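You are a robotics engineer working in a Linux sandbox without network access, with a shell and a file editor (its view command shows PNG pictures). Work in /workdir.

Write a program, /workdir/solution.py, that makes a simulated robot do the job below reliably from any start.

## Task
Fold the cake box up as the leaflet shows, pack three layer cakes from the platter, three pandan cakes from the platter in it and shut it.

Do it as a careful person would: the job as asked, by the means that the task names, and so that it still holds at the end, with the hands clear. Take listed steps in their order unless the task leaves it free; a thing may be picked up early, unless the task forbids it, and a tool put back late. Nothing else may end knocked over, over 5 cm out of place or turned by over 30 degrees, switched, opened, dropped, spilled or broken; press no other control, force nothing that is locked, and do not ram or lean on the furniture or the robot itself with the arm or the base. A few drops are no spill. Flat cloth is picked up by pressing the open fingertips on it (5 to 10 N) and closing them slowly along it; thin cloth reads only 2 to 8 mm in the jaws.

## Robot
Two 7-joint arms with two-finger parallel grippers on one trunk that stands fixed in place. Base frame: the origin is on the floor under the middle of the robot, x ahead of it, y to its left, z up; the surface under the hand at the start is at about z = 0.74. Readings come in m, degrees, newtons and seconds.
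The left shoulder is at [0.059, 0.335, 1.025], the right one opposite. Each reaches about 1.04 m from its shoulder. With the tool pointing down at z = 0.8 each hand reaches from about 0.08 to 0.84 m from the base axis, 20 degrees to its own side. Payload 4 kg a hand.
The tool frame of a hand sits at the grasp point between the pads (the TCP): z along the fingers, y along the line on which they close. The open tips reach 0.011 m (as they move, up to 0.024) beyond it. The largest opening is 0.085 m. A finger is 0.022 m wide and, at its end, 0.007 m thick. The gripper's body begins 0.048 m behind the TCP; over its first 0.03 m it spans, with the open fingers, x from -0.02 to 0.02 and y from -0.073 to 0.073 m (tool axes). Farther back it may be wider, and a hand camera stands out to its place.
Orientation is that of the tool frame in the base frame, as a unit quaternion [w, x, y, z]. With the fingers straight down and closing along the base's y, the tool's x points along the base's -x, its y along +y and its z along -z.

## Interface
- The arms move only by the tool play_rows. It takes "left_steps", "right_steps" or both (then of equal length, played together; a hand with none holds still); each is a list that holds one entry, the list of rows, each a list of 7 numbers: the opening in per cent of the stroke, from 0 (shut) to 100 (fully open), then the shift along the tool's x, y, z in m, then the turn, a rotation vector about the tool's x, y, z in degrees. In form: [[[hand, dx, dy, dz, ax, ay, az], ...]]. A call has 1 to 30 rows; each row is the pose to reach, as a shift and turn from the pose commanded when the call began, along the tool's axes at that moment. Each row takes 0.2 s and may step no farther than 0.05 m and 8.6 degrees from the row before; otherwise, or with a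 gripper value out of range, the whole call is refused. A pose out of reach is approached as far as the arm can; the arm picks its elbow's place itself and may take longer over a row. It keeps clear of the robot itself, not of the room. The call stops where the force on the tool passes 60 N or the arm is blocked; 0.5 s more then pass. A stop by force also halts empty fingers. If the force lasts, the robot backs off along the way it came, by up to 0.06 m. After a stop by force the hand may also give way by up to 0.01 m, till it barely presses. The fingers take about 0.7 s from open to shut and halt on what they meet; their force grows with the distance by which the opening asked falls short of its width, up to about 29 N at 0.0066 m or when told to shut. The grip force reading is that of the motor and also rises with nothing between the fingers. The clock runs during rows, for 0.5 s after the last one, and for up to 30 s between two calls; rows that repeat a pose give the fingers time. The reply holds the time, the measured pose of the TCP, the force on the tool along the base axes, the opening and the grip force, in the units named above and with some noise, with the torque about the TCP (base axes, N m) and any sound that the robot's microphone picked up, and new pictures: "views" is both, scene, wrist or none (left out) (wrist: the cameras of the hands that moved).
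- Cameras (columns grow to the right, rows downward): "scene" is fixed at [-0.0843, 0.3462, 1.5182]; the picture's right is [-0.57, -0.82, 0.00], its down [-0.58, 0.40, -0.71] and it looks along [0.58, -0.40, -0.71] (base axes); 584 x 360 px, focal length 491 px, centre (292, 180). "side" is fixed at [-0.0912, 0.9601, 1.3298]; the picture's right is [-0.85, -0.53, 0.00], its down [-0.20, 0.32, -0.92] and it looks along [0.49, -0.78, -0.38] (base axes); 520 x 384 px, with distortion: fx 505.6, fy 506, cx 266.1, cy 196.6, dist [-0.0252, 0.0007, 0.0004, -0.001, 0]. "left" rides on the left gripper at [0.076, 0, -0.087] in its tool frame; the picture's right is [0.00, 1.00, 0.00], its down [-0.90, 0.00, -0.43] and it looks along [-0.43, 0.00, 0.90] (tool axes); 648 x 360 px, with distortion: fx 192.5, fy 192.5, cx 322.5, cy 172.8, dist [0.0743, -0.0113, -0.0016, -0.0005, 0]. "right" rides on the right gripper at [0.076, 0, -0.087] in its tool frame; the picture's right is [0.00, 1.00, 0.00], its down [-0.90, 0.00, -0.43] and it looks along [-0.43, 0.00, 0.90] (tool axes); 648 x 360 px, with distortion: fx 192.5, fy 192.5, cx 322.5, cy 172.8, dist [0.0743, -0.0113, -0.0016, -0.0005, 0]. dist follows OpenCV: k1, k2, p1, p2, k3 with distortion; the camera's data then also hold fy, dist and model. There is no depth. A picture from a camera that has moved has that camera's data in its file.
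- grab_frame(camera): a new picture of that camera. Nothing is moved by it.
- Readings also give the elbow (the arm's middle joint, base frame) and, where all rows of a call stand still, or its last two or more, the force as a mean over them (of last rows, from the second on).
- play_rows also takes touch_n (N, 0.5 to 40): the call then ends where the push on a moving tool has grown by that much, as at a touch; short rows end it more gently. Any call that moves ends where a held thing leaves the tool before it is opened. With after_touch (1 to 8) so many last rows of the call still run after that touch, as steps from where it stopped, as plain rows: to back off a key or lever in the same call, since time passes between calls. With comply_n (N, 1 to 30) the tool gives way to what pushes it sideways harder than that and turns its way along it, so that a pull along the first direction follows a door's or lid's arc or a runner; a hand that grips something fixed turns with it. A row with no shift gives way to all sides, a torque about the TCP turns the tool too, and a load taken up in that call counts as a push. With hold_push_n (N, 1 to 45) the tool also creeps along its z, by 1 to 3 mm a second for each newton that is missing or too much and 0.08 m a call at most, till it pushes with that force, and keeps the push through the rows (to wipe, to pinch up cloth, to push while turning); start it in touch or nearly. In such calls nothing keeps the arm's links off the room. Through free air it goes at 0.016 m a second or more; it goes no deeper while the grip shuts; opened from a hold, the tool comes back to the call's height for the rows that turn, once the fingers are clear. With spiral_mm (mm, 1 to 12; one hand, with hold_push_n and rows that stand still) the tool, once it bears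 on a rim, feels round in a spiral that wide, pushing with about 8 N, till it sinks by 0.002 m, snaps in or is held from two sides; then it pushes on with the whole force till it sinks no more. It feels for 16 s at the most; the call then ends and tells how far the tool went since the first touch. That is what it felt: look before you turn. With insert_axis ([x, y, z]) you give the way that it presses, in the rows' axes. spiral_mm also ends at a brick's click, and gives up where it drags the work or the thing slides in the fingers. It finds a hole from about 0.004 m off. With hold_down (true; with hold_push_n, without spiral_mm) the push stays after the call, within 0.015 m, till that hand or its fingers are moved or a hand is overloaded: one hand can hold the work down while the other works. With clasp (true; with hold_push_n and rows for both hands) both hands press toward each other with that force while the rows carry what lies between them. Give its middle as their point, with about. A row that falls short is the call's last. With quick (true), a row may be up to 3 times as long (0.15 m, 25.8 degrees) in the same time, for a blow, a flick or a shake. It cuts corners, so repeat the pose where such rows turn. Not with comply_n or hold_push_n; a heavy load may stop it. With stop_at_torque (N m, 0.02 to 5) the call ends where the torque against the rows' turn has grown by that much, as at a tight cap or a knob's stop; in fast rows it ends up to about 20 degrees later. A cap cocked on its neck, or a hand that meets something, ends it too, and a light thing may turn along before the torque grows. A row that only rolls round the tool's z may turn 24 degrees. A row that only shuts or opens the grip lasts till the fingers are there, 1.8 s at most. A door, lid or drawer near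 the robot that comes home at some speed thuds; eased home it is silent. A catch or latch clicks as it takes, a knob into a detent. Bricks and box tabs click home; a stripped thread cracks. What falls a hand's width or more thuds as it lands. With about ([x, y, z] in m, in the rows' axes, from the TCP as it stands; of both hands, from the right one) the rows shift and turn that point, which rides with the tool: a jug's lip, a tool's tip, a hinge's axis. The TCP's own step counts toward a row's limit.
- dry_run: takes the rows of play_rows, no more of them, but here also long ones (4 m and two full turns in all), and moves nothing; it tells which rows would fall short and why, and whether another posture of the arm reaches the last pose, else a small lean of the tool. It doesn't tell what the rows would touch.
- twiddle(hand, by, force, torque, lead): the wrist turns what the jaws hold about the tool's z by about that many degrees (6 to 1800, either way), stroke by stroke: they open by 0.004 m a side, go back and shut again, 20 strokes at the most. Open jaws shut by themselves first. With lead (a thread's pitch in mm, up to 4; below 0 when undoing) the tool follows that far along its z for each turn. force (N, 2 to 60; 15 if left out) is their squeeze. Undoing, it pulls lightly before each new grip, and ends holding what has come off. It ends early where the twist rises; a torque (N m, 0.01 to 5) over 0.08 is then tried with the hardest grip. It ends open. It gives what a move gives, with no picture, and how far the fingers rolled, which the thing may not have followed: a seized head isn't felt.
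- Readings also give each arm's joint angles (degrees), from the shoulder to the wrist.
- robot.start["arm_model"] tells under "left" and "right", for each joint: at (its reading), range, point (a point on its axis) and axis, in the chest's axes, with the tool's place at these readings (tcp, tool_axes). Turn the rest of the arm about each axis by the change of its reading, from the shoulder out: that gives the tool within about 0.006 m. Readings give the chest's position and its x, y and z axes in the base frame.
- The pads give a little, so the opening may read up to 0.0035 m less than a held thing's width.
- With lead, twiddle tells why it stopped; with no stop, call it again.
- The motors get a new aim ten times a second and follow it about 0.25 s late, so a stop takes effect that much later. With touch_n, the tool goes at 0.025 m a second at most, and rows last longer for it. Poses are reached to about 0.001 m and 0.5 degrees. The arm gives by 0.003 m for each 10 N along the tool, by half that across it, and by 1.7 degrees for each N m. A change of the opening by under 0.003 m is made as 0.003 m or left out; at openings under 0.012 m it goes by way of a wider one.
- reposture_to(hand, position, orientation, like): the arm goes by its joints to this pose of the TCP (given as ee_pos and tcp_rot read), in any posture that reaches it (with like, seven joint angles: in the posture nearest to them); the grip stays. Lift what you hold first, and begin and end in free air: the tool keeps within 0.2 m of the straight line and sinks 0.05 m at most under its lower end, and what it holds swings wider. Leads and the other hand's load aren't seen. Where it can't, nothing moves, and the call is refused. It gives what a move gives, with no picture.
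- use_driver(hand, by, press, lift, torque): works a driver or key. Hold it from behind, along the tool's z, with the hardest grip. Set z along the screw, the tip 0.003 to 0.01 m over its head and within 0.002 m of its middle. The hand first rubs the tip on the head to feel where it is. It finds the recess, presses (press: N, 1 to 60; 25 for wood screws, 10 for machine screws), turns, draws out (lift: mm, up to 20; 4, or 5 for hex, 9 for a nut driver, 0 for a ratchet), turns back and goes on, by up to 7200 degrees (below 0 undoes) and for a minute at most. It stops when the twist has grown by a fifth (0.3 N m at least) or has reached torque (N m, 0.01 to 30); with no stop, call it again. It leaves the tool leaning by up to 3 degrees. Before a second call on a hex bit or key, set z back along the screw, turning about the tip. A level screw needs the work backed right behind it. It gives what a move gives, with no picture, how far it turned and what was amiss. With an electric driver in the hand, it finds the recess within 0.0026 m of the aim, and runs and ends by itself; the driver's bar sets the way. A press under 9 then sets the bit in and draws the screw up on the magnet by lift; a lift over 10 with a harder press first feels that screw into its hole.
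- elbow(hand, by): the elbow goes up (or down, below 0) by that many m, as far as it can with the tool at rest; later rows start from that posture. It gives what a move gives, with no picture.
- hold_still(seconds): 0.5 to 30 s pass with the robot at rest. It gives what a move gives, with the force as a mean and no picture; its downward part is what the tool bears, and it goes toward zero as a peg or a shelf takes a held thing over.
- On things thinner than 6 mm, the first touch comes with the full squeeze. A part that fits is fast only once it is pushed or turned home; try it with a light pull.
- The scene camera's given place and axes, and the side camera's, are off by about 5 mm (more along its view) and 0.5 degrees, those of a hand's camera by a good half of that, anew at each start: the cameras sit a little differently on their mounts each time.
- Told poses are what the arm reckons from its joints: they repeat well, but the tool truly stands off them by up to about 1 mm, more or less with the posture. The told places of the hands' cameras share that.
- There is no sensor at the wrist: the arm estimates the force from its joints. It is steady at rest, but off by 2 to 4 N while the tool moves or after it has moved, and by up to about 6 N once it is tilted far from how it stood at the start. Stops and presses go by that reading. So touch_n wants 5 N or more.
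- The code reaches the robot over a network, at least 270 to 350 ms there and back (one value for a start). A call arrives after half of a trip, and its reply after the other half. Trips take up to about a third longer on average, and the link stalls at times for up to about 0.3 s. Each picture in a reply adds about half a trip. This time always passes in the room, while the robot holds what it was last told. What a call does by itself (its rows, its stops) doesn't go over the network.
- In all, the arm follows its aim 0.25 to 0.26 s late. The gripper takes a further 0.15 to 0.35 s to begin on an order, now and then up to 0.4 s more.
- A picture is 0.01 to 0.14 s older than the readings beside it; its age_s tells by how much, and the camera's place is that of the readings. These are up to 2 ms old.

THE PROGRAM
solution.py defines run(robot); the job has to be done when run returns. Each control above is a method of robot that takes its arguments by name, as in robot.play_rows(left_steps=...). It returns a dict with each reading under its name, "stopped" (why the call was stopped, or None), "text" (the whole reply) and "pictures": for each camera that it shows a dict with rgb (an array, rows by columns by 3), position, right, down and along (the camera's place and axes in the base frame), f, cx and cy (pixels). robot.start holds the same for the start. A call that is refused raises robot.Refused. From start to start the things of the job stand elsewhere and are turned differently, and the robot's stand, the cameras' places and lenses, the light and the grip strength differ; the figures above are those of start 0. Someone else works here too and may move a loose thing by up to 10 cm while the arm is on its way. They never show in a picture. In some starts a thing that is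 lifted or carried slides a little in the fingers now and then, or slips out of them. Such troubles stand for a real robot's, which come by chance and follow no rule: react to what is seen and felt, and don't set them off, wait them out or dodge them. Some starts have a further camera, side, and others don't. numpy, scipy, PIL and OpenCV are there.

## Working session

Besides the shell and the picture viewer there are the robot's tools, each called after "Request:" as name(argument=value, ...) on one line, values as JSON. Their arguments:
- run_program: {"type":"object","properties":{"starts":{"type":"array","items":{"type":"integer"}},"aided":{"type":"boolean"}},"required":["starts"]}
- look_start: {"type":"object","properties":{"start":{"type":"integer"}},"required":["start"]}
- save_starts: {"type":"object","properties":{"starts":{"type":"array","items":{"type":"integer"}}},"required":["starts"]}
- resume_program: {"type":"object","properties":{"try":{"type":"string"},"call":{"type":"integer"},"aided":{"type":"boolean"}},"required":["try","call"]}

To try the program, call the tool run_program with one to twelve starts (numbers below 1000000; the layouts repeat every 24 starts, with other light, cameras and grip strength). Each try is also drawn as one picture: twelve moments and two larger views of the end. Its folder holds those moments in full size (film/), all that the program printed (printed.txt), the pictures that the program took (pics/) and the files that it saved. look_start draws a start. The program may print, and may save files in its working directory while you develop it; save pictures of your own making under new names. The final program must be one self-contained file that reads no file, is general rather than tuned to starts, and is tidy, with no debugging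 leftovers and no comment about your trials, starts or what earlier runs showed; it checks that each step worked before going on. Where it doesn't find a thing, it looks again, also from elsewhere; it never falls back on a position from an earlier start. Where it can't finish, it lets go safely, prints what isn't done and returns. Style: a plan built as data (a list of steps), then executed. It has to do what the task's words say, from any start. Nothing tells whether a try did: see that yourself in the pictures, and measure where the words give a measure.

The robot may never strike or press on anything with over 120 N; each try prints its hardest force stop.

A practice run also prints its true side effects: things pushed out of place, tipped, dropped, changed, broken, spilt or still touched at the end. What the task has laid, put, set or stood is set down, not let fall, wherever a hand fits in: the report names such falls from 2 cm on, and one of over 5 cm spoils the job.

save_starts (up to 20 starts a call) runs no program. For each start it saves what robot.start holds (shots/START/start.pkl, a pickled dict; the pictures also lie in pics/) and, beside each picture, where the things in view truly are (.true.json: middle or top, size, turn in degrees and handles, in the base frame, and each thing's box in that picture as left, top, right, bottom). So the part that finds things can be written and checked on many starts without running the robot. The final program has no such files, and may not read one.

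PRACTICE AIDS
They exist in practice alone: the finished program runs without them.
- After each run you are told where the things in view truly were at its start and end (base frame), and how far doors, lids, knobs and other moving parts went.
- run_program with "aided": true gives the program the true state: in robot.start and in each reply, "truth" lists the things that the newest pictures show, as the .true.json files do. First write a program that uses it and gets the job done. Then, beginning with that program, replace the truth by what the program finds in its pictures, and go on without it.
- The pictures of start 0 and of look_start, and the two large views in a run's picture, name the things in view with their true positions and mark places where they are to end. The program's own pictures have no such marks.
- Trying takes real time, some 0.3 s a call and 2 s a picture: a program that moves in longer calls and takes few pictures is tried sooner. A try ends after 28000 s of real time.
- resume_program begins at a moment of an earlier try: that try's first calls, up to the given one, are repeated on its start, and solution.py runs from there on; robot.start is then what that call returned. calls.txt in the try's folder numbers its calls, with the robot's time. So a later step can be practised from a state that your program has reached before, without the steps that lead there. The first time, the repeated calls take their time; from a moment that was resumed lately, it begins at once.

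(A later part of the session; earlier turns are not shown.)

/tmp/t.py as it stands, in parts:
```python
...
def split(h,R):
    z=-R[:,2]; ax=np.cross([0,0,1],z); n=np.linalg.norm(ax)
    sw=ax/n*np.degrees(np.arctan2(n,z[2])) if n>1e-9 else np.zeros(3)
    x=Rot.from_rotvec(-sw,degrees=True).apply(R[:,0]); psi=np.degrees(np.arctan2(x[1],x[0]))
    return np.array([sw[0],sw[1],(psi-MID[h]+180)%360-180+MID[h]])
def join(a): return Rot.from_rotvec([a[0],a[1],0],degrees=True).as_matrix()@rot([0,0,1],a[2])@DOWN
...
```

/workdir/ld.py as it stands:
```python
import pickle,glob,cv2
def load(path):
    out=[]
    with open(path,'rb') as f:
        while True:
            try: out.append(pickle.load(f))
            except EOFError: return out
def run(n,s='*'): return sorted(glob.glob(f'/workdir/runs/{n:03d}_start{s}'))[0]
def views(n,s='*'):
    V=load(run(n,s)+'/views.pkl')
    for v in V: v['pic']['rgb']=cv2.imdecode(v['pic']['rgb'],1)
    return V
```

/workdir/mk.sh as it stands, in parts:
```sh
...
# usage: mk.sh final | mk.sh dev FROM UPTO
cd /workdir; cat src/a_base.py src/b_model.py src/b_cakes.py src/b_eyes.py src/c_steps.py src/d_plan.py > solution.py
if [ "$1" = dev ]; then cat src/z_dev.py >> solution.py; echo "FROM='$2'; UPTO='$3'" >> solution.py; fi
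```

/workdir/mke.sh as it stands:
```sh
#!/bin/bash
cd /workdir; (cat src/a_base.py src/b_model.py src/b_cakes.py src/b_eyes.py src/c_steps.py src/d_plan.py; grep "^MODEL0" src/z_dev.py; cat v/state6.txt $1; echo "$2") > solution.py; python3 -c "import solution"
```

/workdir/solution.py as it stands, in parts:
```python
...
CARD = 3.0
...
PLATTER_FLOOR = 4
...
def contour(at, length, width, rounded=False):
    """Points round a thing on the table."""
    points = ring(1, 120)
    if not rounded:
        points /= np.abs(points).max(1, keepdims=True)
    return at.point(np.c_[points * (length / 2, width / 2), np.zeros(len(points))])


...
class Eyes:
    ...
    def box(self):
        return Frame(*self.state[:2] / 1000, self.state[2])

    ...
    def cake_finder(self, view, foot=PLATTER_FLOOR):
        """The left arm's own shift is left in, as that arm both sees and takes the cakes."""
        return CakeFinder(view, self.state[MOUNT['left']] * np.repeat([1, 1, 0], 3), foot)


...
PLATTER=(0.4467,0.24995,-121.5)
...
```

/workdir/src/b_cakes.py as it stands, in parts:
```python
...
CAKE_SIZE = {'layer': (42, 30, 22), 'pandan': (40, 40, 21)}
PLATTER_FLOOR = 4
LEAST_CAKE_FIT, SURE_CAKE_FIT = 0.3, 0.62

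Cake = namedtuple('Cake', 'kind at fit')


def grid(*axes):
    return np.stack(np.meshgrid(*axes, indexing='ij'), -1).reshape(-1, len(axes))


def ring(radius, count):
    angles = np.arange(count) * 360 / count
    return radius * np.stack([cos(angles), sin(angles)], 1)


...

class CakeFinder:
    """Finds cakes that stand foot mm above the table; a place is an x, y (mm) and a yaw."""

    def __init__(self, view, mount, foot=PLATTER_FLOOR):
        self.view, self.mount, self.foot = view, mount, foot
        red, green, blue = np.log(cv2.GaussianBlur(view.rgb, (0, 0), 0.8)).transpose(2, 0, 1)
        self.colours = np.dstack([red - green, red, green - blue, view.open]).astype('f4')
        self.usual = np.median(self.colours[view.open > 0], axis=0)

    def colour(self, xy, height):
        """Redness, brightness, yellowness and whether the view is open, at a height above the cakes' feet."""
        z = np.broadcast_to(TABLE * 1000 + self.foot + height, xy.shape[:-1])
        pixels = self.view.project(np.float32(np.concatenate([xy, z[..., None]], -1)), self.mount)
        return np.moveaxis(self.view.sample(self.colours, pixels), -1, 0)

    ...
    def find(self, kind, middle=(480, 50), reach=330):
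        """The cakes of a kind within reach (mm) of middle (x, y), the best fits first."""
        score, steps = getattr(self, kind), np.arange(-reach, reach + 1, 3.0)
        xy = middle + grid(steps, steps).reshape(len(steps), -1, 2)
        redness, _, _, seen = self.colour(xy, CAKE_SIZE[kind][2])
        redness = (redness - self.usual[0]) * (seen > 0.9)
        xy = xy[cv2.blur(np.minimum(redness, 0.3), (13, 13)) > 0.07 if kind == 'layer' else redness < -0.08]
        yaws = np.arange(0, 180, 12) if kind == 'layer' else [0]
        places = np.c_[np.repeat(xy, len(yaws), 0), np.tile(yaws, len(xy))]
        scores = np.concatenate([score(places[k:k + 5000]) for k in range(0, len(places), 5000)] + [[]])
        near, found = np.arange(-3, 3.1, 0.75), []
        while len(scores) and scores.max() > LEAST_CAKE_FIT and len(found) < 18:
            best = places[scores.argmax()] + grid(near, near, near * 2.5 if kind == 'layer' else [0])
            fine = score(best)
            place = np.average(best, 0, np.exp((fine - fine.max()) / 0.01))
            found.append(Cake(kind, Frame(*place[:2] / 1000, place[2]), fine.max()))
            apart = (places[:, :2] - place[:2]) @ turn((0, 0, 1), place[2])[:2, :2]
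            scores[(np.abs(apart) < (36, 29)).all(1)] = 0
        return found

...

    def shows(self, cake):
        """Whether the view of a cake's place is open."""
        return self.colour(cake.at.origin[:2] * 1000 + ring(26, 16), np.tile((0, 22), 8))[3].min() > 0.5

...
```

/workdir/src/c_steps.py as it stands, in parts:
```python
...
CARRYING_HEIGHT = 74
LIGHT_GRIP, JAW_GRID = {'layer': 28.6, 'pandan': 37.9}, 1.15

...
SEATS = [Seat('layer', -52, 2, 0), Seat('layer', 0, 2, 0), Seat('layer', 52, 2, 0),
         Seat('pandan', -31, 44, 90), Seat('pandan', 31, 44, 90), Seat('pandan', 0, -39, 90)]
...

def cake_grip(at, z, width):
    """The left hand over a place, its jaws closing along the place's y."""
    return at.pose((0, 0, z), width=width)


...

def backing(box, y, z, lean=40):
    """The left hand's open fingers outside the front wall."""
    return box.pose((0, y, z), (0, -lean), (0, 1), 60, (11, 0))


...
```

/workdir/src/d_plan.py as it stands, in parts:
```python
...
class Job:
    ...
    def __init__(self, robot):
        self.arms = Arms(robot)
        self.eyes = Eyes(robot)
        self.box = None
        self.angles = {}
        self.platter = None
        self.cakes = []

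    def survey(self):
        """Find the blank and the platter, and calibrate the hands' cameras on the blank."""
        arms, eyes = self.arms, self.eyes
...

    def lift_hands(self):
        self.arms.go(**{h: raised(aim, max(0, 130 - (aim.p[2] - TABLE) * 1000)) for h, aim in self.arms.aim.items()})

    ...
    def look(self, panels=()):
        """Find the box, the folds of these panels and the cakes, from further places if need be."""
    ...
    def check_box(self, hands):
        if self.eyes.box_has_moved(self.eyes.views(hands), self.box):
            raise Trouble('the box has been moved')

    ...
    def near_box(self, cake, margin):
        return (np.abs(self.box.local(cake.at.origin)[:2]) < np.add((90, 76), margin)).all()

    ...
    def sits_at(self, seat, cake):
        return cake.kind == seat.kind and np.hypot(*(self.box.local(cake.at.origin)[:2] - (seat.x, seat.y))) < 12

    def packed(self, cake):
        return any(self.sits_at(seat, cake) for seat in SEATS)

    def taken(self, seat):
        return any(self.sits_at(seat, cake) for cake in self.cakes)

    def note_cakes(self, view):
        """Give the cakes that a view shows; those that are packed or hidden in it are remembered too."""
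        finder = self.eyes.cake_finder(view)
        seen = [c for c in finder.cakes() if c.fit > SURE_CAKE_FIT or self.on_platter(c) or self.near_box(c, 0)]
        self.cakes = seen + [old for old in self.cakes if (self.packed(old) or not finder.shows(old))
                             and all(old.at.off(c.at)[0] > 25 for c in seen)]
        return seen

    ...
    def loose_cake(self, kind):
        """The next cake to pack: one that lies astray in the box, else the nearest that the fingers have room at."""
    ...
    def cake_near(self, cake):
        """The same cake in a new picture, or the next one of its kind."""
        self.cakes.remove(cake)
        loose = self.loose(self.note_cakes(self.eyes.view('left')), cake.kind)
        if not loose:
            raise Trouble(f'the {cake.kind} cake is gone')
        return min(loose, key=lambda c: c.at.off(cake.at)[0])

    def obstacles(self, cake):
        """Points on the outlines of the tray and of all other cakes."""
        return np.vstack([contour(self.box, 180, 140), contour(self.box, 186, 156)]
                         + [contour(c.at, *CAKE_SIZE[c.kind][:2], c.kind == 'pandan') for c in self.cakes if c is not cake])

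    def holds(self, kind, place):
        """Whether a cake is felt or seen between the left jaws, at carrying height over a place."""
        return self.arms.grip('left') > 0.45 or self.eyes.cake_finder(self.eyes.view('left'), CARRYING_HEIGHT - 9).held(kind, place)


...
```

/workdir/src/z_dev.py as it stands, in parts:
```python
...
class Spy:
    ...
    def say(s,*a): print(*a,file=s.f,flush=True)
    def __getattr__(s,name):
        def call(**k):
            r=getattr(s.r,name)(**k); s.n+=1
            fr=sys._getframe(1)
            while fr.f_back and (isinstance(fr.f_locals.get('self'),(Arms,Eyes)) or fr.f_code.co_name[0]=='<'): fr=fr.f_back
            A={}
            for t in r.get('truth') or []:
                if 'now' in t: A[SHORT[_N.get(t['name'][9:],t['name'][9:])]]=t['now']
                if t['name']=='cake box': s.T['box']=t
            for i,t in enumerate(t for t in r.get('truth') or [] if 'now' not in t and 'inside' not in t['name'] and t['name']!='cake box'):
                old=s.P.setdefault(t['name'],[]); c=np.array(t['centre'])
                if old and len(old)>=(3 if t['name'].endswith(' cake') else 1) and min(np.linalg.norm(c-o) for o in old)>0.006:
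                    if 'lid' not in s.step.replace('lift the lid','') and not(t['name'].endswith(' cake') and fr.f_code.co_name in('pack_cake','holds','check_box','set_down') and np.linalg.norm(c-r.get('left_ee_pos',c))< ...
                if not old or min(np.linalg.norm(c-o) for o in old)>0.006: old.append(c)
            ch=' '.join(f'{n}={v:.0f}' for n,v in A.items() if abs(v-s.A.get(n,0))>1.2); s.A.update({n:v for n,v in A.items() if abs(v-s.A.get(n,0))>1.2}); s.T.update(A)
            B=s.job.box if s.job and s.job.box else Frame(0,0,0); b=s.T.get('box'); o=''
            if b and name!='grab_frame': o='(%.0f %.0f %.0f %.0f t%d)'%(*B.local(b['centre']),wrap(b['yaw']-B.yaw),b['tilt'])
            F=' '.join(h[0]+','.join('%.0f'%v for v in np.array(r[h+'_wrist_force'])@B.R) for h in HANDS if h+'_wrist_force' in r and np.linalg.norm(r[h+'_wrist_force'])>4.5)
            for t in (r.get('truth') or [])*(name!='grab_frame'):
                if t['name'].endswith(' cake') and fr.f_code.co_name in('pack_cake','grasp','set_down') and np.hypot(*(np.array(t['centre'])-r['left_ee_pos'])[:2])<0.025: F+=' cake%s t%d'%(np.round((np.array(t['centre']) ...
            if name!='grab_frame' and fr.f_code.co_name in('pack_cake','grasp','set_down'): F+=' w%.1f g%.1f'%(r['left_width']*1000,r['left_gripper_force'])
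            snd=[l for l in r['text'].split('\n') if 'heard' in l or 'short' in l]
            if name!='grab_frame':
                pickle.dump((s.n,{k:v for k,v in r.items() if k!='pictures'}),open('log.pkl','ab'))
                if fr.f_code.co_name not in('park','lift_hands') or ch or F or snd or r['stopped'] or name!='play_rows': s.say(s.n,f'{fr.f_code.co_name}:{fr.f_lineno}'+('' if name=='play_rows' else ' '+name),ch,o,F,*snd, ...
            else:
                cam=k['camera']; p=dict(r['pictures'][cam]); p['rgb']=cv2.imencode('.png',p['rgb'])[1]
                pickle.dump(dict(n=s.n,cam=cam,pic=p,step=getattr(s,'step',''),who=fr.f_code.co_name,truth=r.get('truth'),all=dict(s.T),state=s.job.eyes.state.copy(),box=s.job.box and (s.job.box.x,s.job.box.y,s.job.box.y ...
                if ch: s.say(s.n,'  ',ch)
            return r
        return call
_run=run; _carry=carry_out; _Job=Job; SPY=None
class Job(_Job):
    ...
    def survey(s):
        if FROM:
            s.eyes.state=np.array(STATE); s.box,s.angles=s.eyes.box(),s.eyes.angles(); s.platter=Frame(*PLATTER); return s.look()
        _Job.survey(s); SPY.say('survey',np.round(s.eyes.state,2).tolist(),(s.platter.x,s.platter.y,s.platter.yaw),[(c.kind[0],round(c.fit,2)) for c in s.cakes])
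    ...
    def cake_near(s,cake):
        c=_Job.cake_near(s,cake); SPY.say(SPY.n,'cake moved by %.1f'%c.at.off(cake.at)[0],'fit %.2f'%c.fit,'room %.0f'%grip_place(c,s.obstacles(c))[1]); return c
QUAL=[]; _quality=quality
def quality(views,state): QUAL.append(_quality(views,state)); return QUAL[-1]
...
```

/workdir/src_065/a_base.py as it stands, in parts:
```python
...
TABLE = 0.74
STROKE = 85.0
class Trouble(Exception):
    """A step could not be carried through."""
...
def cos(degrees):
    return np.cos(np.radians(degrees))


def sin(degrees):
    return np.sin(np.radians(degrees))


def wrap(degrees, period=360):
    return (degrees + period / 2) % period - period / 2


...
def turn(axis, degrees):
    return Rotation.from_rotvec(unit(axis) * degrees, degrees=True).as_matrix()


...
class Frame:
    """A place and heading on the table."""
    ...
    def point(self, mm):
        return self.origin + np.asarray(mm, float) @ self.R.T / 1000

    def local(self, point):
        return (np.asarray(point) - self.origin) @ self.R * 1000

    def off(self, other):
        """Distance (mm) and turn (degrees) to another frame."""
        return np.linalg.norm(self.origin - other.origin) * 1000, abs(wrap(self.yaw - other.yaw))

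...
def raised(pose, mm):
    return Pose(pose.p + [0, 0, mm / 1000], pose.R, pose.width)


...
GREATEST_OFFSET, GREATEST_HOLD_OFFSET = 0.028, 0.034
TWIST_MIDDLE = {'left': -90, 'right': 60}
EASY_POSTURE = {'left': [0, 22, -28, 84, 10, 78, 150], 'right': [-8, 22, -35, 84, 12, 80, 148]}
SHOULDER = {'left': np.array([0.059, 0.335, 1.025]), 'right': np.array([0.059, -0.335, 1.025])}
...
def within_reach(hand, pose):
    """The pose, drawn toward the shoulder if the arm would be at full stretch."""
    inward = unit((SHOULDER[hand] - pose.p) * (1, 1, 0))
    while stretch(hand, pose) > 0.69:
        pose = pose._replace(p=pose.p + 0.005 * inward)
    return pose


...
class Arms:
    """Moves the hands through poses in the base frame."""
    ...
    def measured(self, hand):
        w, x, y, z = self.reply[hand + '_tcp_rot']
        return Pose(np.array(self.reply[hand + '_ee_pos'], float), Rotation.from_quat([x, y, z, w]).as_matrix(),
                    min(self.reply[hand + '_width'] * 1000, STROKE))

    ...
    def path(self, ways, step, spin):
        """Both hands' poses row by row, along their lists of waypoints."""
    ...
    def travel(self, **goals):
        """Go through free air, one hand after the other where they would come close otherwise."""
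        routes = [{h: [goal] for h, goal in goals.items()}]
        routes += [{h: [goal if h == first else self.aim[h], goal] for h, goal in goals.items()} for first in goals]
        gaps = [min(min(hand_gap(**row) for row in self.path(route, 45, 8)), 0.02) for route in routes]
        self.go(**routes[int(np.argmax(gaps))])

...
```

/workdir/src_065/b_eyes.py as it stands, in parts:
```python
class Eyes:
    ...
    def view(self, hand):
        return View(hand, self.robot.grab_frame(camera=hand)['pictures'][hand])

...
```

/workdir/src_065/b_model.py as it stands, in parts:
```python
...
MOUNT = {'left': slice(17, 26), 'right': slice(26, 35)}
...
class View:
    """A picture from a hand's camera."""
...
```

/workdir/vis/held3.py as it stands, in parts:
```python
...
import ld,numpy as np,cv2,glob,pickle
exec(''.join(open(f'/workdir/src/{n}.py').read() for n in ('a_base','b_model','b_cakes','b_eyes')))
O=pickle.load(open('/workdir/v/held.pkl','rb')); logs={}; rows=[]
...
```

View /workdir/v/a.png

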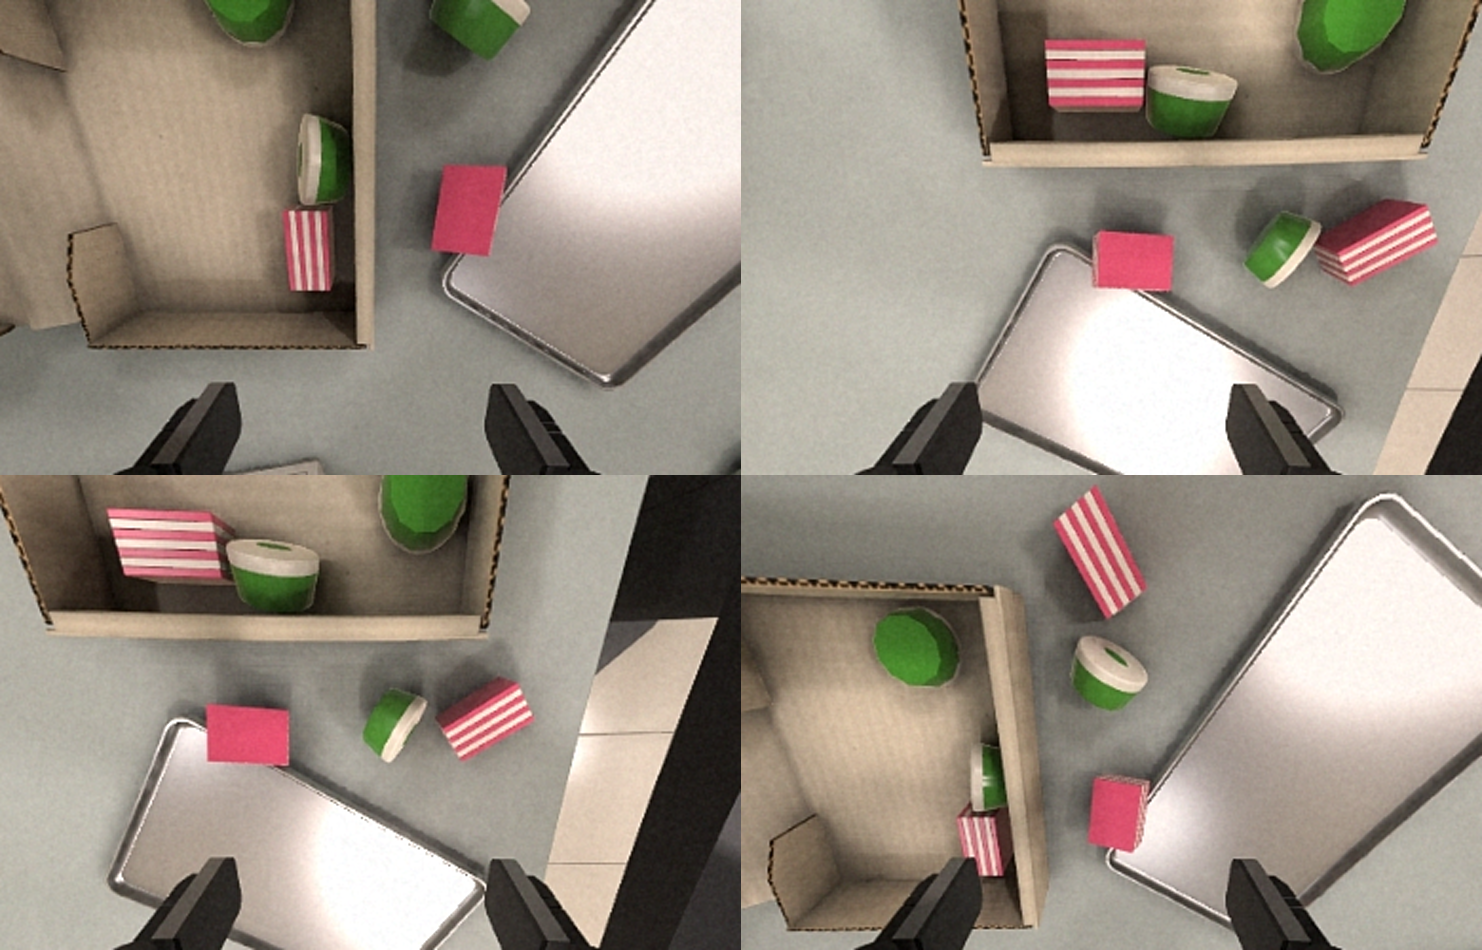

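```bash
cd /workdir; cp -r src src_068; python3 - <<'E'
p='src/b_cakes.py'; s=open(p).read()
s=s.replace('''LEAST_CAKE_FIT, SURE_CAKE_FIT = 0.3, 0.62

Cake = namedtuple('Cake', 'kind at fit')
''','''LEAST_CAKE_FIT, SURE_CAKE_FIT, LEAST_STRAY_FIT = 0.3, 0.62, 0.5

# A cake may be spun about its own axis and tilted, top first, toward the x of its place; size is the room it then takes.
Cake = namedtuple('Cake', 'kind at fit size spin tilt', defaults=(0, 0))
POSTURES = {'layer': [(CAKE_SIZE['layer'], 0, 0), ((22, 42, 30), 90, 90), ((22, 30, 42), 0, 90)],
            'pandan': [(CAKE_SIZE['pandan'], 0, 0), ((26, 40, 38), 0, 73), (CAKE_SIZE['pandan'], 0, 180)]}
''')
s=s.replace('''class CakeFinder:''','''def sketch(cake, spots, sights):
    """Where a cake shows its strong colour along lines of sight through spots, which are given from its middle."""
    sides = ring(1, 4 if cake.kind == 'layer' else 12)
    planes = [(0, 0, s, CAKE_SIZE[cake.kind][2] / 2) for s in (1, -1)]
    if cake.kind == 'layer':
        planes += [(*side, 0, np.abs(side) @ CAKE_SIZE['layer'][:2] / 2) for side in sides]
    else:
        planes += [(*side, slope, radius) for side in sides for slope, radius in ((0, 19.7), (-0.3, 18))]
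    planes = np.array(planes).T
    R = cake.at.R @ turn((0, 1, 0), cake.tilt) @ turn((0, 0, 1), cake.spin)
    rate = sights @ R @ planes[:3] + 1e-9
    reach = (planes[3] - spots @ R @ planes[:3]) / rate
    enter, leave = np.where(rate < 0, reach, -np.inf).max(1), np.where(rate > 0, reach, np.inf).min(1)
    x, y, z = ((spots + enter[:, None] * sights) @ R).T
    coloured = (z + 11.01) // (22.02 / 7) % 2 == 0 if cake.kind == 'layer' else (z < 4.5) | (np.hypot(x, y) < 5.5)
    return coloured & (enter < leave)


class CakeFinder:''')
s=s.replace("found.append(Cake(kind, Frame(*place[:2] / 1000, place[2]), fine.max()))","found.append(Cake(kind, Frame(*place[:2] / 1000, place[2]), fine.max(), CAKE_SIZE[kind]))")
s=s.replace('''    def shows(self, cake):''','''    def tint(self, kind, middle, reach, height, known):
        """A map round middle, a mm to a pixel, of a kind's strong colour, without the cakes that are known."""
        steps = np.arange(-reach, reach + 1.0)
        points = middle.origin + grid(steps, steps, [0]).reshape(len(steps), -1, 3) / 1000
        redness, _, _, seen = self.colour(points[..., :2] * 1000, height)
        for cake in known:
            seen *= (np.abs(cake.at.local(points)[..., :2]) > np.divide(cake.size[:2], 2) + 4).any(-1)
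        return np.float32(seen * np.clip(((redness - self.usual[0]) * (1 if kind == 'layer' else -1) - 0.25) / 0.4, 0, 1))

    def blots(self, kind, middle, known, reach=170):
        """The places round middle that show a kind's colour and no known cake, the nearest first."""
        blots = cv2.morphologyEx(np.uint8(self.tint(kind, middle, reach, 20, known) > 0.3), cv2.MORPH_CLOSE, np.ones((7, 7)))
        _, _, sizes, centres = cv2.connectedComponentsWithStats(cv2.morphologyEx(blots, cv2.MORPH_OPEN, np.ones((5, 5))))
        shifts = centres[1:][sizes[1:, cv2.CC_STAT_AREA] > (250 if kind == 'layer' else 30), ::-1] - reach
        return [Frame(*middle.origin[:2] + shift / 1000, 0) for shift in sorted(shifts, key=np.linalg.norm)]

    def stray(self, kind, near, known):
        """The cake near a place, in the posture that suits the picture best."""
        steps, cakes = np.arange(-32, 33.0), []
        spots = grid(steps, steps, [0])
        for size, spin, tilt in POSTURES[kind]:
            seen = self.tint(kind, near, 56, size[2] / 2, known)
            sights = near.point((0, 0, self.foot + size[2] / 2)) * 1000 + spots - self.view.eye
            for yaw in range(0, 360 if kind == 'pandan' else 180, 4 if kind == 'layer' or tilt % 180 else 360):
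                cake = Cake(kind, Frame(0, 0, yaw), 0, size, spin, tilt)
                expected = cv2.GaussianBlur(np.float32(sketch(cake, spots, sights)).reshape(len(steps), -1), (0, 0), 1)
                _, fit, _, (y, x) = cv2.minMaxLoc(cv2.matchTemplate(seen, expected, cv2.TM_CCOEFF_NORMED))
                cakes.append(cake._replace(at=Frame(near.x + (x - 24) / 1000, near.y + (y - 24) / 1000, yaw), fit=fit))
        return max(cakes, key=lambda cake: cake.fit)

    def shows(self, cake):''')
open(p,'w').write(s)
E
cat > vis/stray.py <<'E'
import sys,time; sys.path.insert(0,'/workdir')
import ld,numpy as np,cv2,glob,pickle
exec(''.join(open(f'/workdir/src/{n}.py').read() for n in ('a_base','b_model','b_cakes','b_eyes')))
V=ld.views(69,6); ims=[]
for v in V:
    f=CakeFinder(View('left',v['pic']),v['state'][MOUNT['left']]*np.repeat([1,1,0],3)); eye=f.view.eye/1000
    T=[t for t in v['truth'] if t['name'].endswith(' cake')]
    if v['n'] in(0,1): print([[(round(b.x,3),round(b.y,3)) for b in f.blots(k,Frame(0.435,0.08,0),[])] for k in CAKE_SIZE])
    for t in T:
        d=np.hypot(*(t['centre']-eye)[:2])
        if d>0.075: continue
        t0=time.time(); c=f.stray(t['name'].split()[0],Frame(t['centre'][0]+0.004,t['centre'][1]-0.005,0),[])
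        print(v['n'],t['name'],'d%.0f'%(d*1000),'true tilt',t['tilt'],t['yaw'],'| found',c.size,c.tilt,c.at.yaw,'fit %.2f'%c.fit,np.round((c.at.origin-t['centre'])[:2]*1000),'%.1fs'%(time.time()-t0))
        st=np.arange(-32,33.); sp=grid(st,st,[0]); a=f.tint(c.kind,c.at._replace if 0 else Frame(c.at.x,c.at.y,0),32,c.size[2]/2,[]); b=sketch(c,sp,c.at.point((0,0,4+c.size[2]/2))*1000+sp-f.view.eye).reshape(65,65)
        ims.append(np.dstack([a,b*1.0,a]))
ims+=[ims[0]*0]*(-len(ims)%7)
cv2.imwrite('/workdir/v/a.png',cv2.resize(np.vstack([np.hstack(ims[i:i+7]) for i in range(0,len(ims),7)])*255,None,fx=2.5,fy=2.5,interpolation=0))
E
export OMP_NUM_THREADS=1 OPENBLAS_NUM_THREADS=1; python3 vis/stray.py
```

```text
[[(np.float64(0.481), np.float64(0.062)), (np.float64(0.462), np.float64(0.134)), (np.float64(0.332), np.float64(0.129))], [(np.float64(0.43), np.float64(0.064)), (np.float64(0.447), np.float64(0.063)), (np.float64(0.39), np.float64(0.127)), (np.float64(0.368), np.float64(0.035))]]
0 layer cake d33 true tilt 90 33.0 | found (22, 42, 30) 90 124 fit 0.83 [1. 2.] 0.2s
0 pandan cake d55 true tilt 73 -125.0 | found (26, 40, 38) 73 152 fit 0.76 [0. 3.] 0.1s
[[(np.float64(0.481), np.float64(0.05)), (np.float64(0.462), np.float64(0.135))], [(np.float64(0.449), np.float64(0.063)), (np.float64(0.384), np.float64(0.036)), (np.float64(0.389), np.float64(0.131))]]
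1 layer cake d59 true tilt 157 -7.0 | found (42, 30, 22) 0 176 fit 0.98 [ 0. -1.] 0.2s
1 layer cake d55 true tilt 90 -1.0 | found (22, 42, 30) 90 88 fit 0.79 [0. 2.] 0.2s
1 pandan cake d24 true tilt 73 -8.0 | found (26, 40, 38) 73 92 fit 0.57 [ 2. 12.] 0.1s
1 pandan cake d72 true tilt 73 -125.0 | found (26, 40, 38) 73 160 fit 0.81 [4. 1.] 0.1s
2 layer cake d56 true tilt 157 -7.0 | found (42, 30, 22) 0 0 fit 0.97 [-1. -1.] 0.2s
2 layer cake d32 true tilt 90 -1.0 | found (22, 42, 30) 90 88 fit 0.80 [-1.  3.] 0.2s
2 pandan cake d45 true tilt 73 -8.0 | found (26, 40, 38) 73 96 fit 0.74 [ 0. 15.] 0.1s
3 pandan cake d48 true tilt 73 -8.0 | found (40, 40, 21) 0 0 fit 0.75 [8. 8.] 0.1s
3 pandan cake d61 true tilt 180 -135.0 | found (26, 40, 38) 73 268 fit 0.89 [2. 5.] 0.1s
3 pandan cake d48 true tilt 73 -125.0 | found (26, 40, 38) 73 156 fit 0.86 [1. 1.] 0.2s
5 pandan cake d15 true tilt 180 -135.0 | found (40, 40, 21) 180 0 fit 0.86 [2. 2.] 0.2s
6 layer cake d30 true tilt 90 33.0 | found (22, 42, 30) 90 124 fit 0.92 [1. 1.] 0.2s
6 pandan cake d20 true tilt 73 -125.0 | found (26, 40, 38) 73 148 fit 0.83 [0. 2.] 0.1s[ WARN:0@2.797] global loadsave.cpp:1063 imwrite_ Unsupported depth image for selected encoder is fallbacked to CV_8U.
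```

View /workdir/v/a.png

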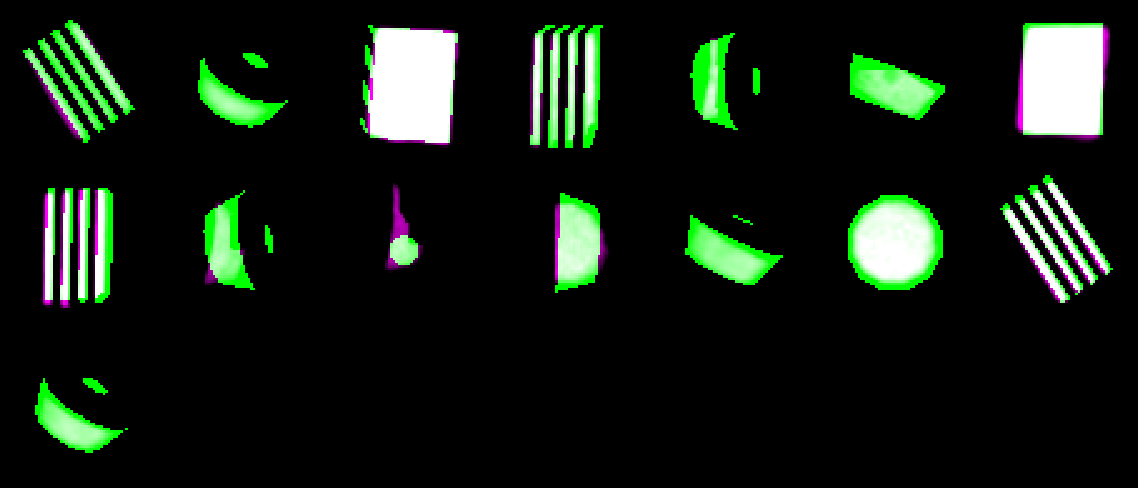

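```bash
cd /workdir; python3 - <<'E'
p='src/b_cakes.py'; s=open(p).read()
old=s[s.index("        redness, _, _, seen = self.colour(points[..., :2] * 1000, height)"):s.index("    def blots(")]
new='''        redness, _, yellowness, _ = self.colour(points[..., :2] * 1000, height)
        greenness = yellowness - redness - (self.usual[2] - self.usual[0])
        tint = np.clip((greenness * (-1 if kind == 'layer' else 1) - 0.25) / 0.5, 0, 1)
        for cake in known:
            tint *= (np.abs(cake.at.local(points)[..., :2]) > np.divide(cake.size[:2], 2) + 4).any(-1)
        return np.float32(tint)

'''
open(p,'w').write(s.replace(old,new))
E
export OMP_NUM_THREADS=1 OPENBLAS_NUM_THREADS=1; python3 vis/stray.py 2>&1 | sed 's/np.float64//g'
```

```text
[ WARN:0@2.615] global loadsave.cpp:1063 imwrite_ Unsupported depth image for selected encoder is fallbacked to CV_8U.
[[((0.482), (0.062)), ((0.462), (0.134)), ((0.332), (0.129))], [((0.439), (0.064)), ((0.389), (0.127)), ((0.368), (0.036))]]
0 layer cake d33 true tilt 90 33.0 | found (22, 42, 30) 90 124 fit 0.88 [1. 2.] 0.2s
0 pandan cake d55 true tilt 73 -125.0 | found (26, 40, 38) 73 152 fit 0.94 [0. 3.] 0.1s
[[((0.483), (0.051)), ((0.462), (0.135))], [((0.44), (0.067)), ((0.385), (0.036)), ((0.389), (0.13))]]
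1 layer cake d59 true tilt 157 -7.0 | found (42, 30, 22) 0 176 fit 0.97 [0. 0.] 0.2s
1 layer cake d55 true tilt 90 -1.0 | found (22, 42, 30) 90 88 fit 0.83 [1. 2.] 0.2s
1 pandan cake d24 true tilt 73 -8.0 | found (26, 40, 38) 73 264 fit 0.96 [1. 3.] 0.1s
1 pandan cake d72 true tilt 73 -125.0 | found (26, 40, 38) 73 160 fit 0.89 [4. 0.] 0.1s
2 layer cake d56 true tilt 157 -7.0 | found (42, 30, 22) 0 172 fit 0.97 [-1.  0.] 0.2s
2 layer cake d32 true tilt 90 -1.0 | found (22, 42, 30) 90 88 fit 0.82 [0. 3.] 0.2s
2 pandan cake d45 true tilt 73 -8.0 | found (26, 40, 38) 73 264 fit 0.97 [0. 3.] 0.1s
3 pandan cake d48 true tilt 73 -8.0 | found (26, 40, 38) 73 260 fit 0.97 [0. 3.] 0.1s
3 pandan cake d61 true tilt 180 -135.0 | found (26, 40, 38) 73 268 fit 0.89 [3. 5.] 0.1s
3 pandan cake d48 true tilt 73 -125.0 | found (26, 40, 38) 73 152 fit 0.98 [1. 0.] 0.1s
5 pandan cake d15 true tilt 180 -135.0 | found (40, 40, 21) 180 0 fit 0.96 [2. 2.] 0.1s
6 layer cake d30 true tilt 90 33.0 | found (22, 42, 30) 90 124 fit 0.93 [1. 1.] 0.2s
6 pandan cake d20 true tilt 73 -125.0 | found (26, 40, 38) 73 152 fit 0.96 [0. 2.] 0.1s
```

View /workdir/v/a.png

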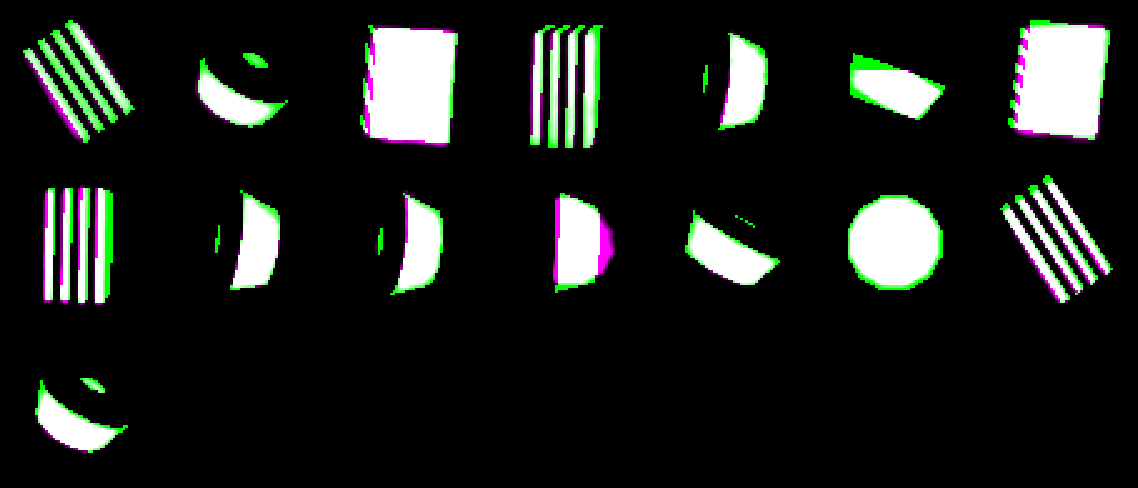

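```bash
cd /workdir; python3 - <<'E'
p='src/c_steps.py'; s=open(p).read()
s=s.replace("LIGHT_GRIP, JAW_GRID = {'layer': 28.6, 'pandan': 37.9}, 1.15","SQUEEZE, JAW_GRID = {'layer': 1.4, 'pandan': 2.1}, 1.15")
old=s[s.index("def cake_grip("):s.index("def backing(")]
new='''def cake_grip(at, z, width, lean=0):
    """The left hand over a place, its jaws closing along the place's y."""
    return at.pose((0, 0, z), (-lean, 0), width=width)


def grip_place(cake, obstacles):
    """The cake's place, turned so that the fingers have room and the wrist is at ease, and that room (mm)."""
    at = cake.at
    ease = np.degrees(np.arctan2(at.y - SHOULDER['left'][1], at.x - SHOULDER['left'][0])) - 80
    turns = range(0, 180, 180 if cake.kind == 'layer' else 15)
    places = [Frame(*at.point((4, 0, 0))[:2], at.yaw)] if cake.tilt % 180 \\
        else [Frame(at.x, at.y, ease + wrap(at.yaw + a - ease, 180)) for a in turns]

    def room(place):
        x, y, _ = np.abs(place.local(obstacles)).T
        return min(28, y[x < (12 if cake.tilt else 17)].min(initial=np.inf) - cake.size[1] / 2)
    best = max(places, key=lambda place: room(place) - abs(place.yaw - ease) / 100)
    return best, room(best)


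def light_opening(job, cake):
    """An opening that holds the cake lightly, found by trying it in free air above it.

    The jaws halt on a coarse grid, and they squeeze hard if they halt short of the opening asked.
    """
    arms, pose = job.arms, cake_grip(grip_place(cake, job.obstacles(cake))[0], 100, cake.size[1] + 14)
    opening = nominal = cake.size[1] - SQUEEZE[cake.kind]
    arms.travel(left=pose)
    for _ in range(8):
        arms.go(left=[pose, pose._replace(width=opening)])
        halt = arms.measured('left').width
        if halt < opening - 0.1:
            break
        opening = nominal + wrap(halt + 0.3 - nominal, JAW_GRID)
    arms.go(left=pose)
    return opening


def hover_height(job, cake):
    return 62 if job.near_box(cake, 45) or cake.tilt else 45


def hover_over(job, cake):
    """Go down to just above a cake, following it till it is seen to lie still."""
    arms, width = job.arms, cake.size[1]
    for _ in range(6):
        at = grip_place(cake, job.obstacles(cake))[0]
        arms.travel(left=cake_grip(at, 100, width + 14))
        arms.go(left=cake_grip(at, hover_height(job, cake), width + 14))
        before, cake = cake, job.cake_near(cake)
        if cake.at.off(before.at)[0] < 4.5 and abs(wrap(cake.at.yaw - before.at.yaw, 180)) < 10:
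            return cake
    raise Trouble(f'the {cake.kind} cake does not lie still')


def close_on(job, cake, z, grip):
    """Go down round a cake till the fingertips are at z, shut the jaws to grip and give their place."""
    at, room = grip_place(cake, job.obstacles(cake))
    opening = cake.size[1] + 2 * np.clip(room - 11, 3.5, 7)
    job.arms.go(left=cake_grip(at, hover_height(job, cake), opening))
    job.arms.go(feel=True, left=cake_grip(at, z, grip)._replace(width=opening))
    job.arms.go(left=cake_grip(at, z, grip))
    return at


def set_down(job, at, z, grip, lean=0):
    """Lower the cake in the jaws till the fingertips are at z, let go of it and rise."""
    arms = job.arms
    with suppress(Trouble):
        arms.go(step=15, left=cake_grip(at, z, grip, lean))
    arms.go(left=arms.aim['left']._replace(width=grip + 7))
    arms.go(step=20, left=cake_grip(at, CARRYING_HEIGHT, grip + 7, lean))


def draw_clear(job, cake, press):
    """Draw a cake away from the walls of the box with the shut fingers, pressed so many mm on its top."""
    obstacles, start = job.box.local(job.obstacles(cake))[:, :2], job.box.local(cake.at.origin)[:2]
    way = max(ring(1, 24), key=lambda way: np.linalg.norm(obstacles - start - 20 * way, axis=1).min())

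    def finger(along, z):
        return job.box.pose((*(start + along * way), z), cam=(0, 1))
    top = CARD + cake.size[2]
    job.arms.travel(left=finger(6, 80))
    job.arms.go(feel=True, left=finger(6, top + 4))
    job.arms.go(step=3, left=[finger(6, top - press), finger(28, top - press), finger(28, top + 6)])
    job.arms.go(left=finger(28, 80))


def turn_over(job, cake):
    """Take a toppled cake to the platter and tip it a quarter turn, toward upright."""
    depth, lean = {73: (13, 50), 90: (cake.size[2] - 12, 50), 180: (2, 78)}[cake.tilt]
    grip, goal, z = light_opening(job, cake), job.free_place(), PLATTER_FLOOR + depth
    at = close_on(job, cake, z, grip)
    job.arms.go(step=20, left=cake_grip(at, z + 61, grip))
    job.arms.go(step=35, left=[cake_grip(goal, z + 61, grip), cake_grip(goal, z + 45, grip, lean)])
    set_down(job, goal, PLATTER_FLOOR + 2 + depth * cos(lean) + (cake.size[0] / 2 + 4) * sin(lean), grip, lean)


def recover_cake(job, kind):
    """Get a cake that has fallen to stand upright, where the fingers have room at it."""
    for attempt in range(6):
        cake = job.lost_cake(kind)
        if job.near_box(cake, -8) and grip_place(cake, job.obstacles(cake))[1] < (15 if cake.tilt else 19):
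            draw_clear(job, cake, 1.8 + 0.4 * attempt)
        elif cake.tilt:
            turn_over(job, cake)
        else:
            job.cakes.append(cake)
            return


def pack_cake(seat, job, attempt):
    """Take a cake with a light grip and set it down at its seat in the box."""
    arms, z = job.arms, PLATTER_FLOOR + 9
    goal = Frame(*job.box.point((seat.x, seat.y, 0))[:2], job.box.yaw + seat.turn)
    if seat in job.filled:
        job.note_cakes(job.view_above(goal, 110))
        if job.taken(seat):
            return
        job.filled.remove(seat)
    cake = job.loose_cake(seat.kind)
    grip = light_opening(job, cake)
    cake = hover_over(job, cake)
    at = close_on(job, cake, z, grip)
    job.cakes.remove(cake)
    for place, step in ((at, 20), (goal, 35)):
        try:
            arms.go(step=step, left=cake_grip(place, CARRYING_HEIGHT, grip))
            held = job.holds(seat.kind, place)
            if held and place is goal:
                job.check_box(['left'])
        except Trouble:
            arms.go(step=35, left=cake_grip(at, CARRYING_HEIGHT, grip))
            set_down(job, at, z if job.holds(seat.kind, at) else z + 16, grip)
            raise
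        if not held:
            print(f'a {seat.kind} cake has slipped out of the jaws')
            return recover_cake(job, seat.kind)
    set_down(job, goal, 12.5, grip)
    job.filled.append(seat)


'''
open(p,'w').write(s.replace(old,new))

p='src/d_plan.py'; s=open(p).read()
s=s.replace("""        self.cakes = []

    def survey""","""        self.cakes = []
        self.filled = []

    def survey""")
s=s.replace("""        return any(self.sits_at(seat, cake) for seat in SEATS)

    def taken(self, seat):
        return any(self.sits_at(seat, cake) for cake in self.cakes)
""","""        return any(self.sits_at(seat, cake) for seat in self.filled)

    def taken(self, seat):
        return seat in self.filled and any(self.sits_at(seat, cake) for cake in self.cakes)
""")
s=s.replace("contour(c.at, *CAKE_SIZE[c.kind][:2], c.kind == 'pandan')","contour(c.at, *c.size[:2], c.kind == 'pandan')")
s=s.replace('''    def obstacles(self, cake):''','''    def view_above(self, place, z):
        """A view from straight above a place, with the fingertips at z."""
        self.lift_hands(75)
        self.arms.travel(left=within_reach('left', Frame(place.x, place.y, 180).pose((-76, 0, z), width=STROKE)))
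        return self.eyes.view('left')

    def lost_cake(self, kind):
        """The cake of a kind that is not accounted for, in whatever posture it lies."""
        wall = Frame(*self.box.point((0, -73, 0))[:2], 0)
        for over in (wall, self.platter, self.box):
            for blot in self.eyes.cake_finder(self.view_above(over, 140)).blots(kind, over, self.cakes)[:3]:
                cake = self.eyes.cake_finder(self.view_above(blot, 75)).stray(kind, blot, self.cakes)
                if cake.fit > LEAST_STRAY_FIT:
                    from_wall = kind == 'layer' and cake.at.local(wall.origin)[0] > 0
                    return cake._replace(at=Frame(cake.at.x, cake.at.y, cake.at.yaw + 180 * from_wall))
        raise Trouble(f'the fallen {kind} cake is not in sight')

    def free_place(self):
        """The place on the platter with the most room, also for a hand that leans over to the left."""
        def room(x, y):
            return min((Frame(x, y, 0).off(c.at)[0] for c in self.cakes), default=0)
        x, y, _ = max(self.platter.point(grid((-35, 35), (-70, 0, 70), [0])),
                      key=lambda p: 9 * min(room(*p[:2]), 55) + room(p[0], p[1] + 0.09))
        return Frame(x, y, -90)

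    def obstacles(self, cake):''')
s=s.replace('''    def lift_hands(self):
        self.arms.go(**{h: raised(aim, max(0, 130 - (aim.p[2] - TABLE) * 1000)) for h, aim in self.arms.aim.items()})''','''    def lift_hands(self, z=130):
        self.arms.go(**{h: raised(aim, max(0, z - (aim.p[2] - TABLE) * 1000)) for h, aim in self.arms.aim.items()})''')
s=s.replace("        self.lift_hands(75)\n","        self.lift_hands(100)\n")
open(p,'w').write(s)
p='src/a_base.py'; s=open(p).read()
s=s.replace("TWIST_MIDDLE = {'left': -90,","TWIST_MIDDLE = {'left': -50,")
open(p,'w').write(s)

p='src/z_dev.py'; s=open(p).read()
s=s.replace("('pack_cake','grasp','set_down')","('pack_cake','close_on','set_down','turn_over','draw_clear')").replace("('pack_cake','holds','check_box','set_down')","('pack_cake','holds','check_box','set_down','turn_over','close_on','draw_clear')")
s=s.replace("QUAL=[];","""    def lost_cake(s,kind):
        c=_Job.lost_cake(s,kind); T=[t for t in s.arms.reply.get('truth') or [] if t['name']==kind+' cake']
        t=T and min(T,key=lambda t:np.linalg.norm(t['centre']-c.at.origin))
        SPY.say(SPY.n,'LOST',kind,c.size,c.tilt,'yaw',c.at.yaw,'fit %.2f'%c.fit,'at',np.round(s.box.local(c.at.origin)[:2]),'room %.0f'%grip_place(c,s.obstacles(c))[1],t and ('err',np.round((c.at.origin-t['centre'])*1000),'tilt',t['tilt'])); return c
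DROP=0; _go=Arms.go; DROPPED=[]
def go(s,step=45,spin=8,feel=False,**ways):
    fr=sys._getframe(1)
    if DROP and fr.f_code.co_name=='pack_cake' and step==35 and fr.f_locals['seat'] not in DROPPED:
        DROPPED.append(fr.f_locals['seat']); rng=np.random.default_rng([DROP,len(DROPPED),int(SPY.job.platter.x*1e4)])
        rows=[r['left'] for r in s.path({'left':[ways['left']]},35,8)]; y=np.array([SPY.job.box.local(r.p)[1] for r in rows])
        k=max(0,int(np.abs(y-rng.uniform(-135,-50)).argmin())-1); SPY.say('DROP at y %.0f'%y[k])
        return _go(s,36,8.3,left=[r._replace(width=r.width+8*(i>=k)) for i,r in enumerate(rows)])
    return _go(s,step,spin,feel,**ways)
Arms.go=go
QUAL=[];""")
s=s.replace("while fr.f_back and (isinstance(fr.f_locals.get('self'),(Arms,Eyes)) or fr.f_code.co_name[0]=='<'):","while fr.f_back and (isinstance(fr.f_locals.get('self'),(Arms,Eyes)) or fr.f_code.co_name[0]=='<' or fr.f_code.co_name=='go'):")
s=s.replace("s.platter=Frame(*PLATTER); return s.look()","s.platter=Frame(*PLATTER); PRE(s); return s.look()")
s=s.replace("_run=run;","def PRE(job): pass\n_run=run;")
open(p,'w').write(s)
E
cat > v/pre6.txt <<'E'
def PRE(job):
    arms=job.arms; arms.aim['left']=arms.aim['left']._replace(width=28.25)
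    arms.go(step=20,left=raised(arms.aim['left'],-61)); arms.go(left=arms.aim['left']._replace(width=40)); arms.go(left=raised(arms.aim['left'],90))
E
cat > mkd.sh <<'E'
#!/bin/bash
cd /workdir; ./mk.sh dev "pack layer cake 1" "${2:-pack pandan cake 3}"; cat v/state6.txt v/pre6.txt >> solution.py; echo "DROP=$1" >> solution.py; python3 -c "import solution"
E
chmod +x mkd.sh; ./mkd.sh 1; python3 -m pyflakes solution.py 2>/dev/null | head
```

```text
(no output)
```

Request:
resume_program(try="065_start6", call=360, aided=true)

```text
start 6: the program ran to its end; ended at 1027 s after 158 calls; force stops 0; side effects: layer cake was dropped, not set down; layer cake was let fall 6 cm into its place; picture: runs/070_start6/film.png
truly, at the start (base frame, m): cake box middle [0.389, -0.072, 0.741], turned 174.0 degrees; layer cake middle [0.428, 0.22, 0.755], turned 53.0 degrees; cake box inside top [0.389, -0.073, 0.743], turned 174.0 degrees; layer cake middle [0.487, 0.182, 0.755], turned 62.0 degrees; layer cake middle [0.369, 0.257, 0.755], turned 60.0 degrees; pandan cake middle [0.406, 0.316, 0.755], turned 158.0 degrees; pandan cake middle [0.524, 0.242, 0.755], turned 58.0 degrees; pandan cake middle [0.465, 0.279, 0.755], turned 108.0 degrees; cake box front wall middle [0.399, 0.029, 0.741], turned to -0.0 degrees (shut 90.0, open 0.0); cake box wall top middle [0.402, 0.057, 0.741], turned to -0.0 degrees (shut 90.0, open 0.0); cake box right side middle [0.273, -0.06, 0.741], turned to -0.0 degrees (shut 90.0, open 0.0); cake box inner wall middle [0.405, 0.084, 0.741], turned to -0.0 degrees (shut 90.0, open 0.0); cake box right front ear middle [0.284, 0.042, 0.741], turned to -0.0 degrees (shut 90.0, open 0.0); cake box left side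 middle [0.504, -0.084, 0.741], turned to 0.0 degrees (shut 90.0, open 0.0); cake box left front ear middle [0.515, 0.018, 0.741], turned to -0.0 degrees (shut 90.0, open 0.0); cake box back wall middle [0.379, -0.172, 0.741], turned to -0.0 degrees (shut 90.0, open 0.0)
truly, at the end (base frame, m): cake box middle [0.436, 0.01, 0.741], turned 180.0 degrees; layer cake middle [0.484, 0.01, 0.754], turned 0.0 degrees; cake box inside top [0.436, 0.009, 0.743], turned 180.0 degrees; layer cake middle [0.457, 0.104, 0.751], turned 0.0 degrees; layer cake middle [0.434, 0.01, 0.754], turned 0.0 degrees; pandan cake middle [0.406, 0.316, 0.755], turned 158.0 degrees; pandan cake middle [0.524, 0.242, 0.755], turned 58.0 degrees; pandan cake middle [0.465, 0.279, 0.755], turned 108.0 degrees; cake box lid flap middle [0.436, -0.226, 0.863], turned to 67.9 degrees (shut 90.0, open 0.0); cake box left lid wing middle [0.522, -0.161, 0.823], turned to 92.7 degrees (shut 90.0, open 0.0); cake box lid middle [0.436, -0.168, 0.806], turned to -0.7 degrees (shut 90.0, open 0.0); cake box right lid wing middle [0.349, -0.161, 0.823], turned to 92.2 degrees (shut 90.0, open 0.0); cake box wall top middle [0.436, 0.084, 0.791], turned to 87.5 degrees (shut 90.0, open 0.0); cake box front wall middle [0.436, 0.087, 0.766], turned to 89.4 degrees (shut 90.0, open 0.0); cake box inner wall middle [0.436, 0.08, 0.767], turned to 91.6 degrees (shut 90.0, open 0.0); cake box left front ear middle [0.498, 0.084, 0.766], turned to 89.6 degrees (shut 90.0, open 0.0)
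truly, parts that move: cake box front wall turns from 90 (shut) to 0 (open) degrees: -0 at the start, -0 to 89.4 on the way, 89.4 at the end; cake box wall top turns from 90 (shut) to 0 (open) degrees: -0 at the start, -0 to 87.5 on the way, 87.5 at the end; cake box right side turns from 90 (shut) to 0 (open) degrees: -0 at the start, -0 to 89.8 on the way, 89.8 at the end; cake box inner wall turns from 90 (shut) to 0 (open) degrees: -0 at the start, -0 to 91.6 on the way, 91.6 at the end; cake box right front ear turns from 90 (shut) to 0 (open) degrees: -0 at the start, -0 to 89.6 on the way, 89.6 at the end; cake box left side turns from 90 (shut) to 0 (open) degrees: 0 at the start, 0 to 89.8 on the way, 89.8 at the end; cake box left front ear turns from 90 (shut) to 0 (open) degrees: -0 at the start, -0 to 89.6 on the way, 89.6 at the end; cake box back wall turns from 90 (shut) to 0 (open) degrees: -0 at the start, -0 to 35.1 on the way, 33.5 at the end
a layer cake has slipped out of the jaws
pack layer cake 3: stopped in row 2 (left hand): the force on the tool changed by as much as was asked; the commanded pose now lies on the row's line, as far along as the tool got
pack layer cake 3: stopped in row 1 (left hand): the force on the tool changed by as much as was asked; the commanded pose now lies on the row's line, as far along as the tool got
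pack layer cake 3: stopped in row 1 (left hand): the force on the tool changed by as much as was asked; the commanded pose now lies on the row's line, as far along as the tool got
pack layer cake 3: stopped in row 1 (left hand): the force on the tool changed by as much as was asked; the commanded pose now lies on the row's line, as far along as the tool got
pack layer cake 3: stopped in row 1 (left hand): the force on the tool changed by as much as was asked; the commanded pose now lies on the row's line, as far along as the tool got
Not done: pack layer cake 3; pack pandan cake 1; pack pandan cake 2; pack pandan cake 3
```

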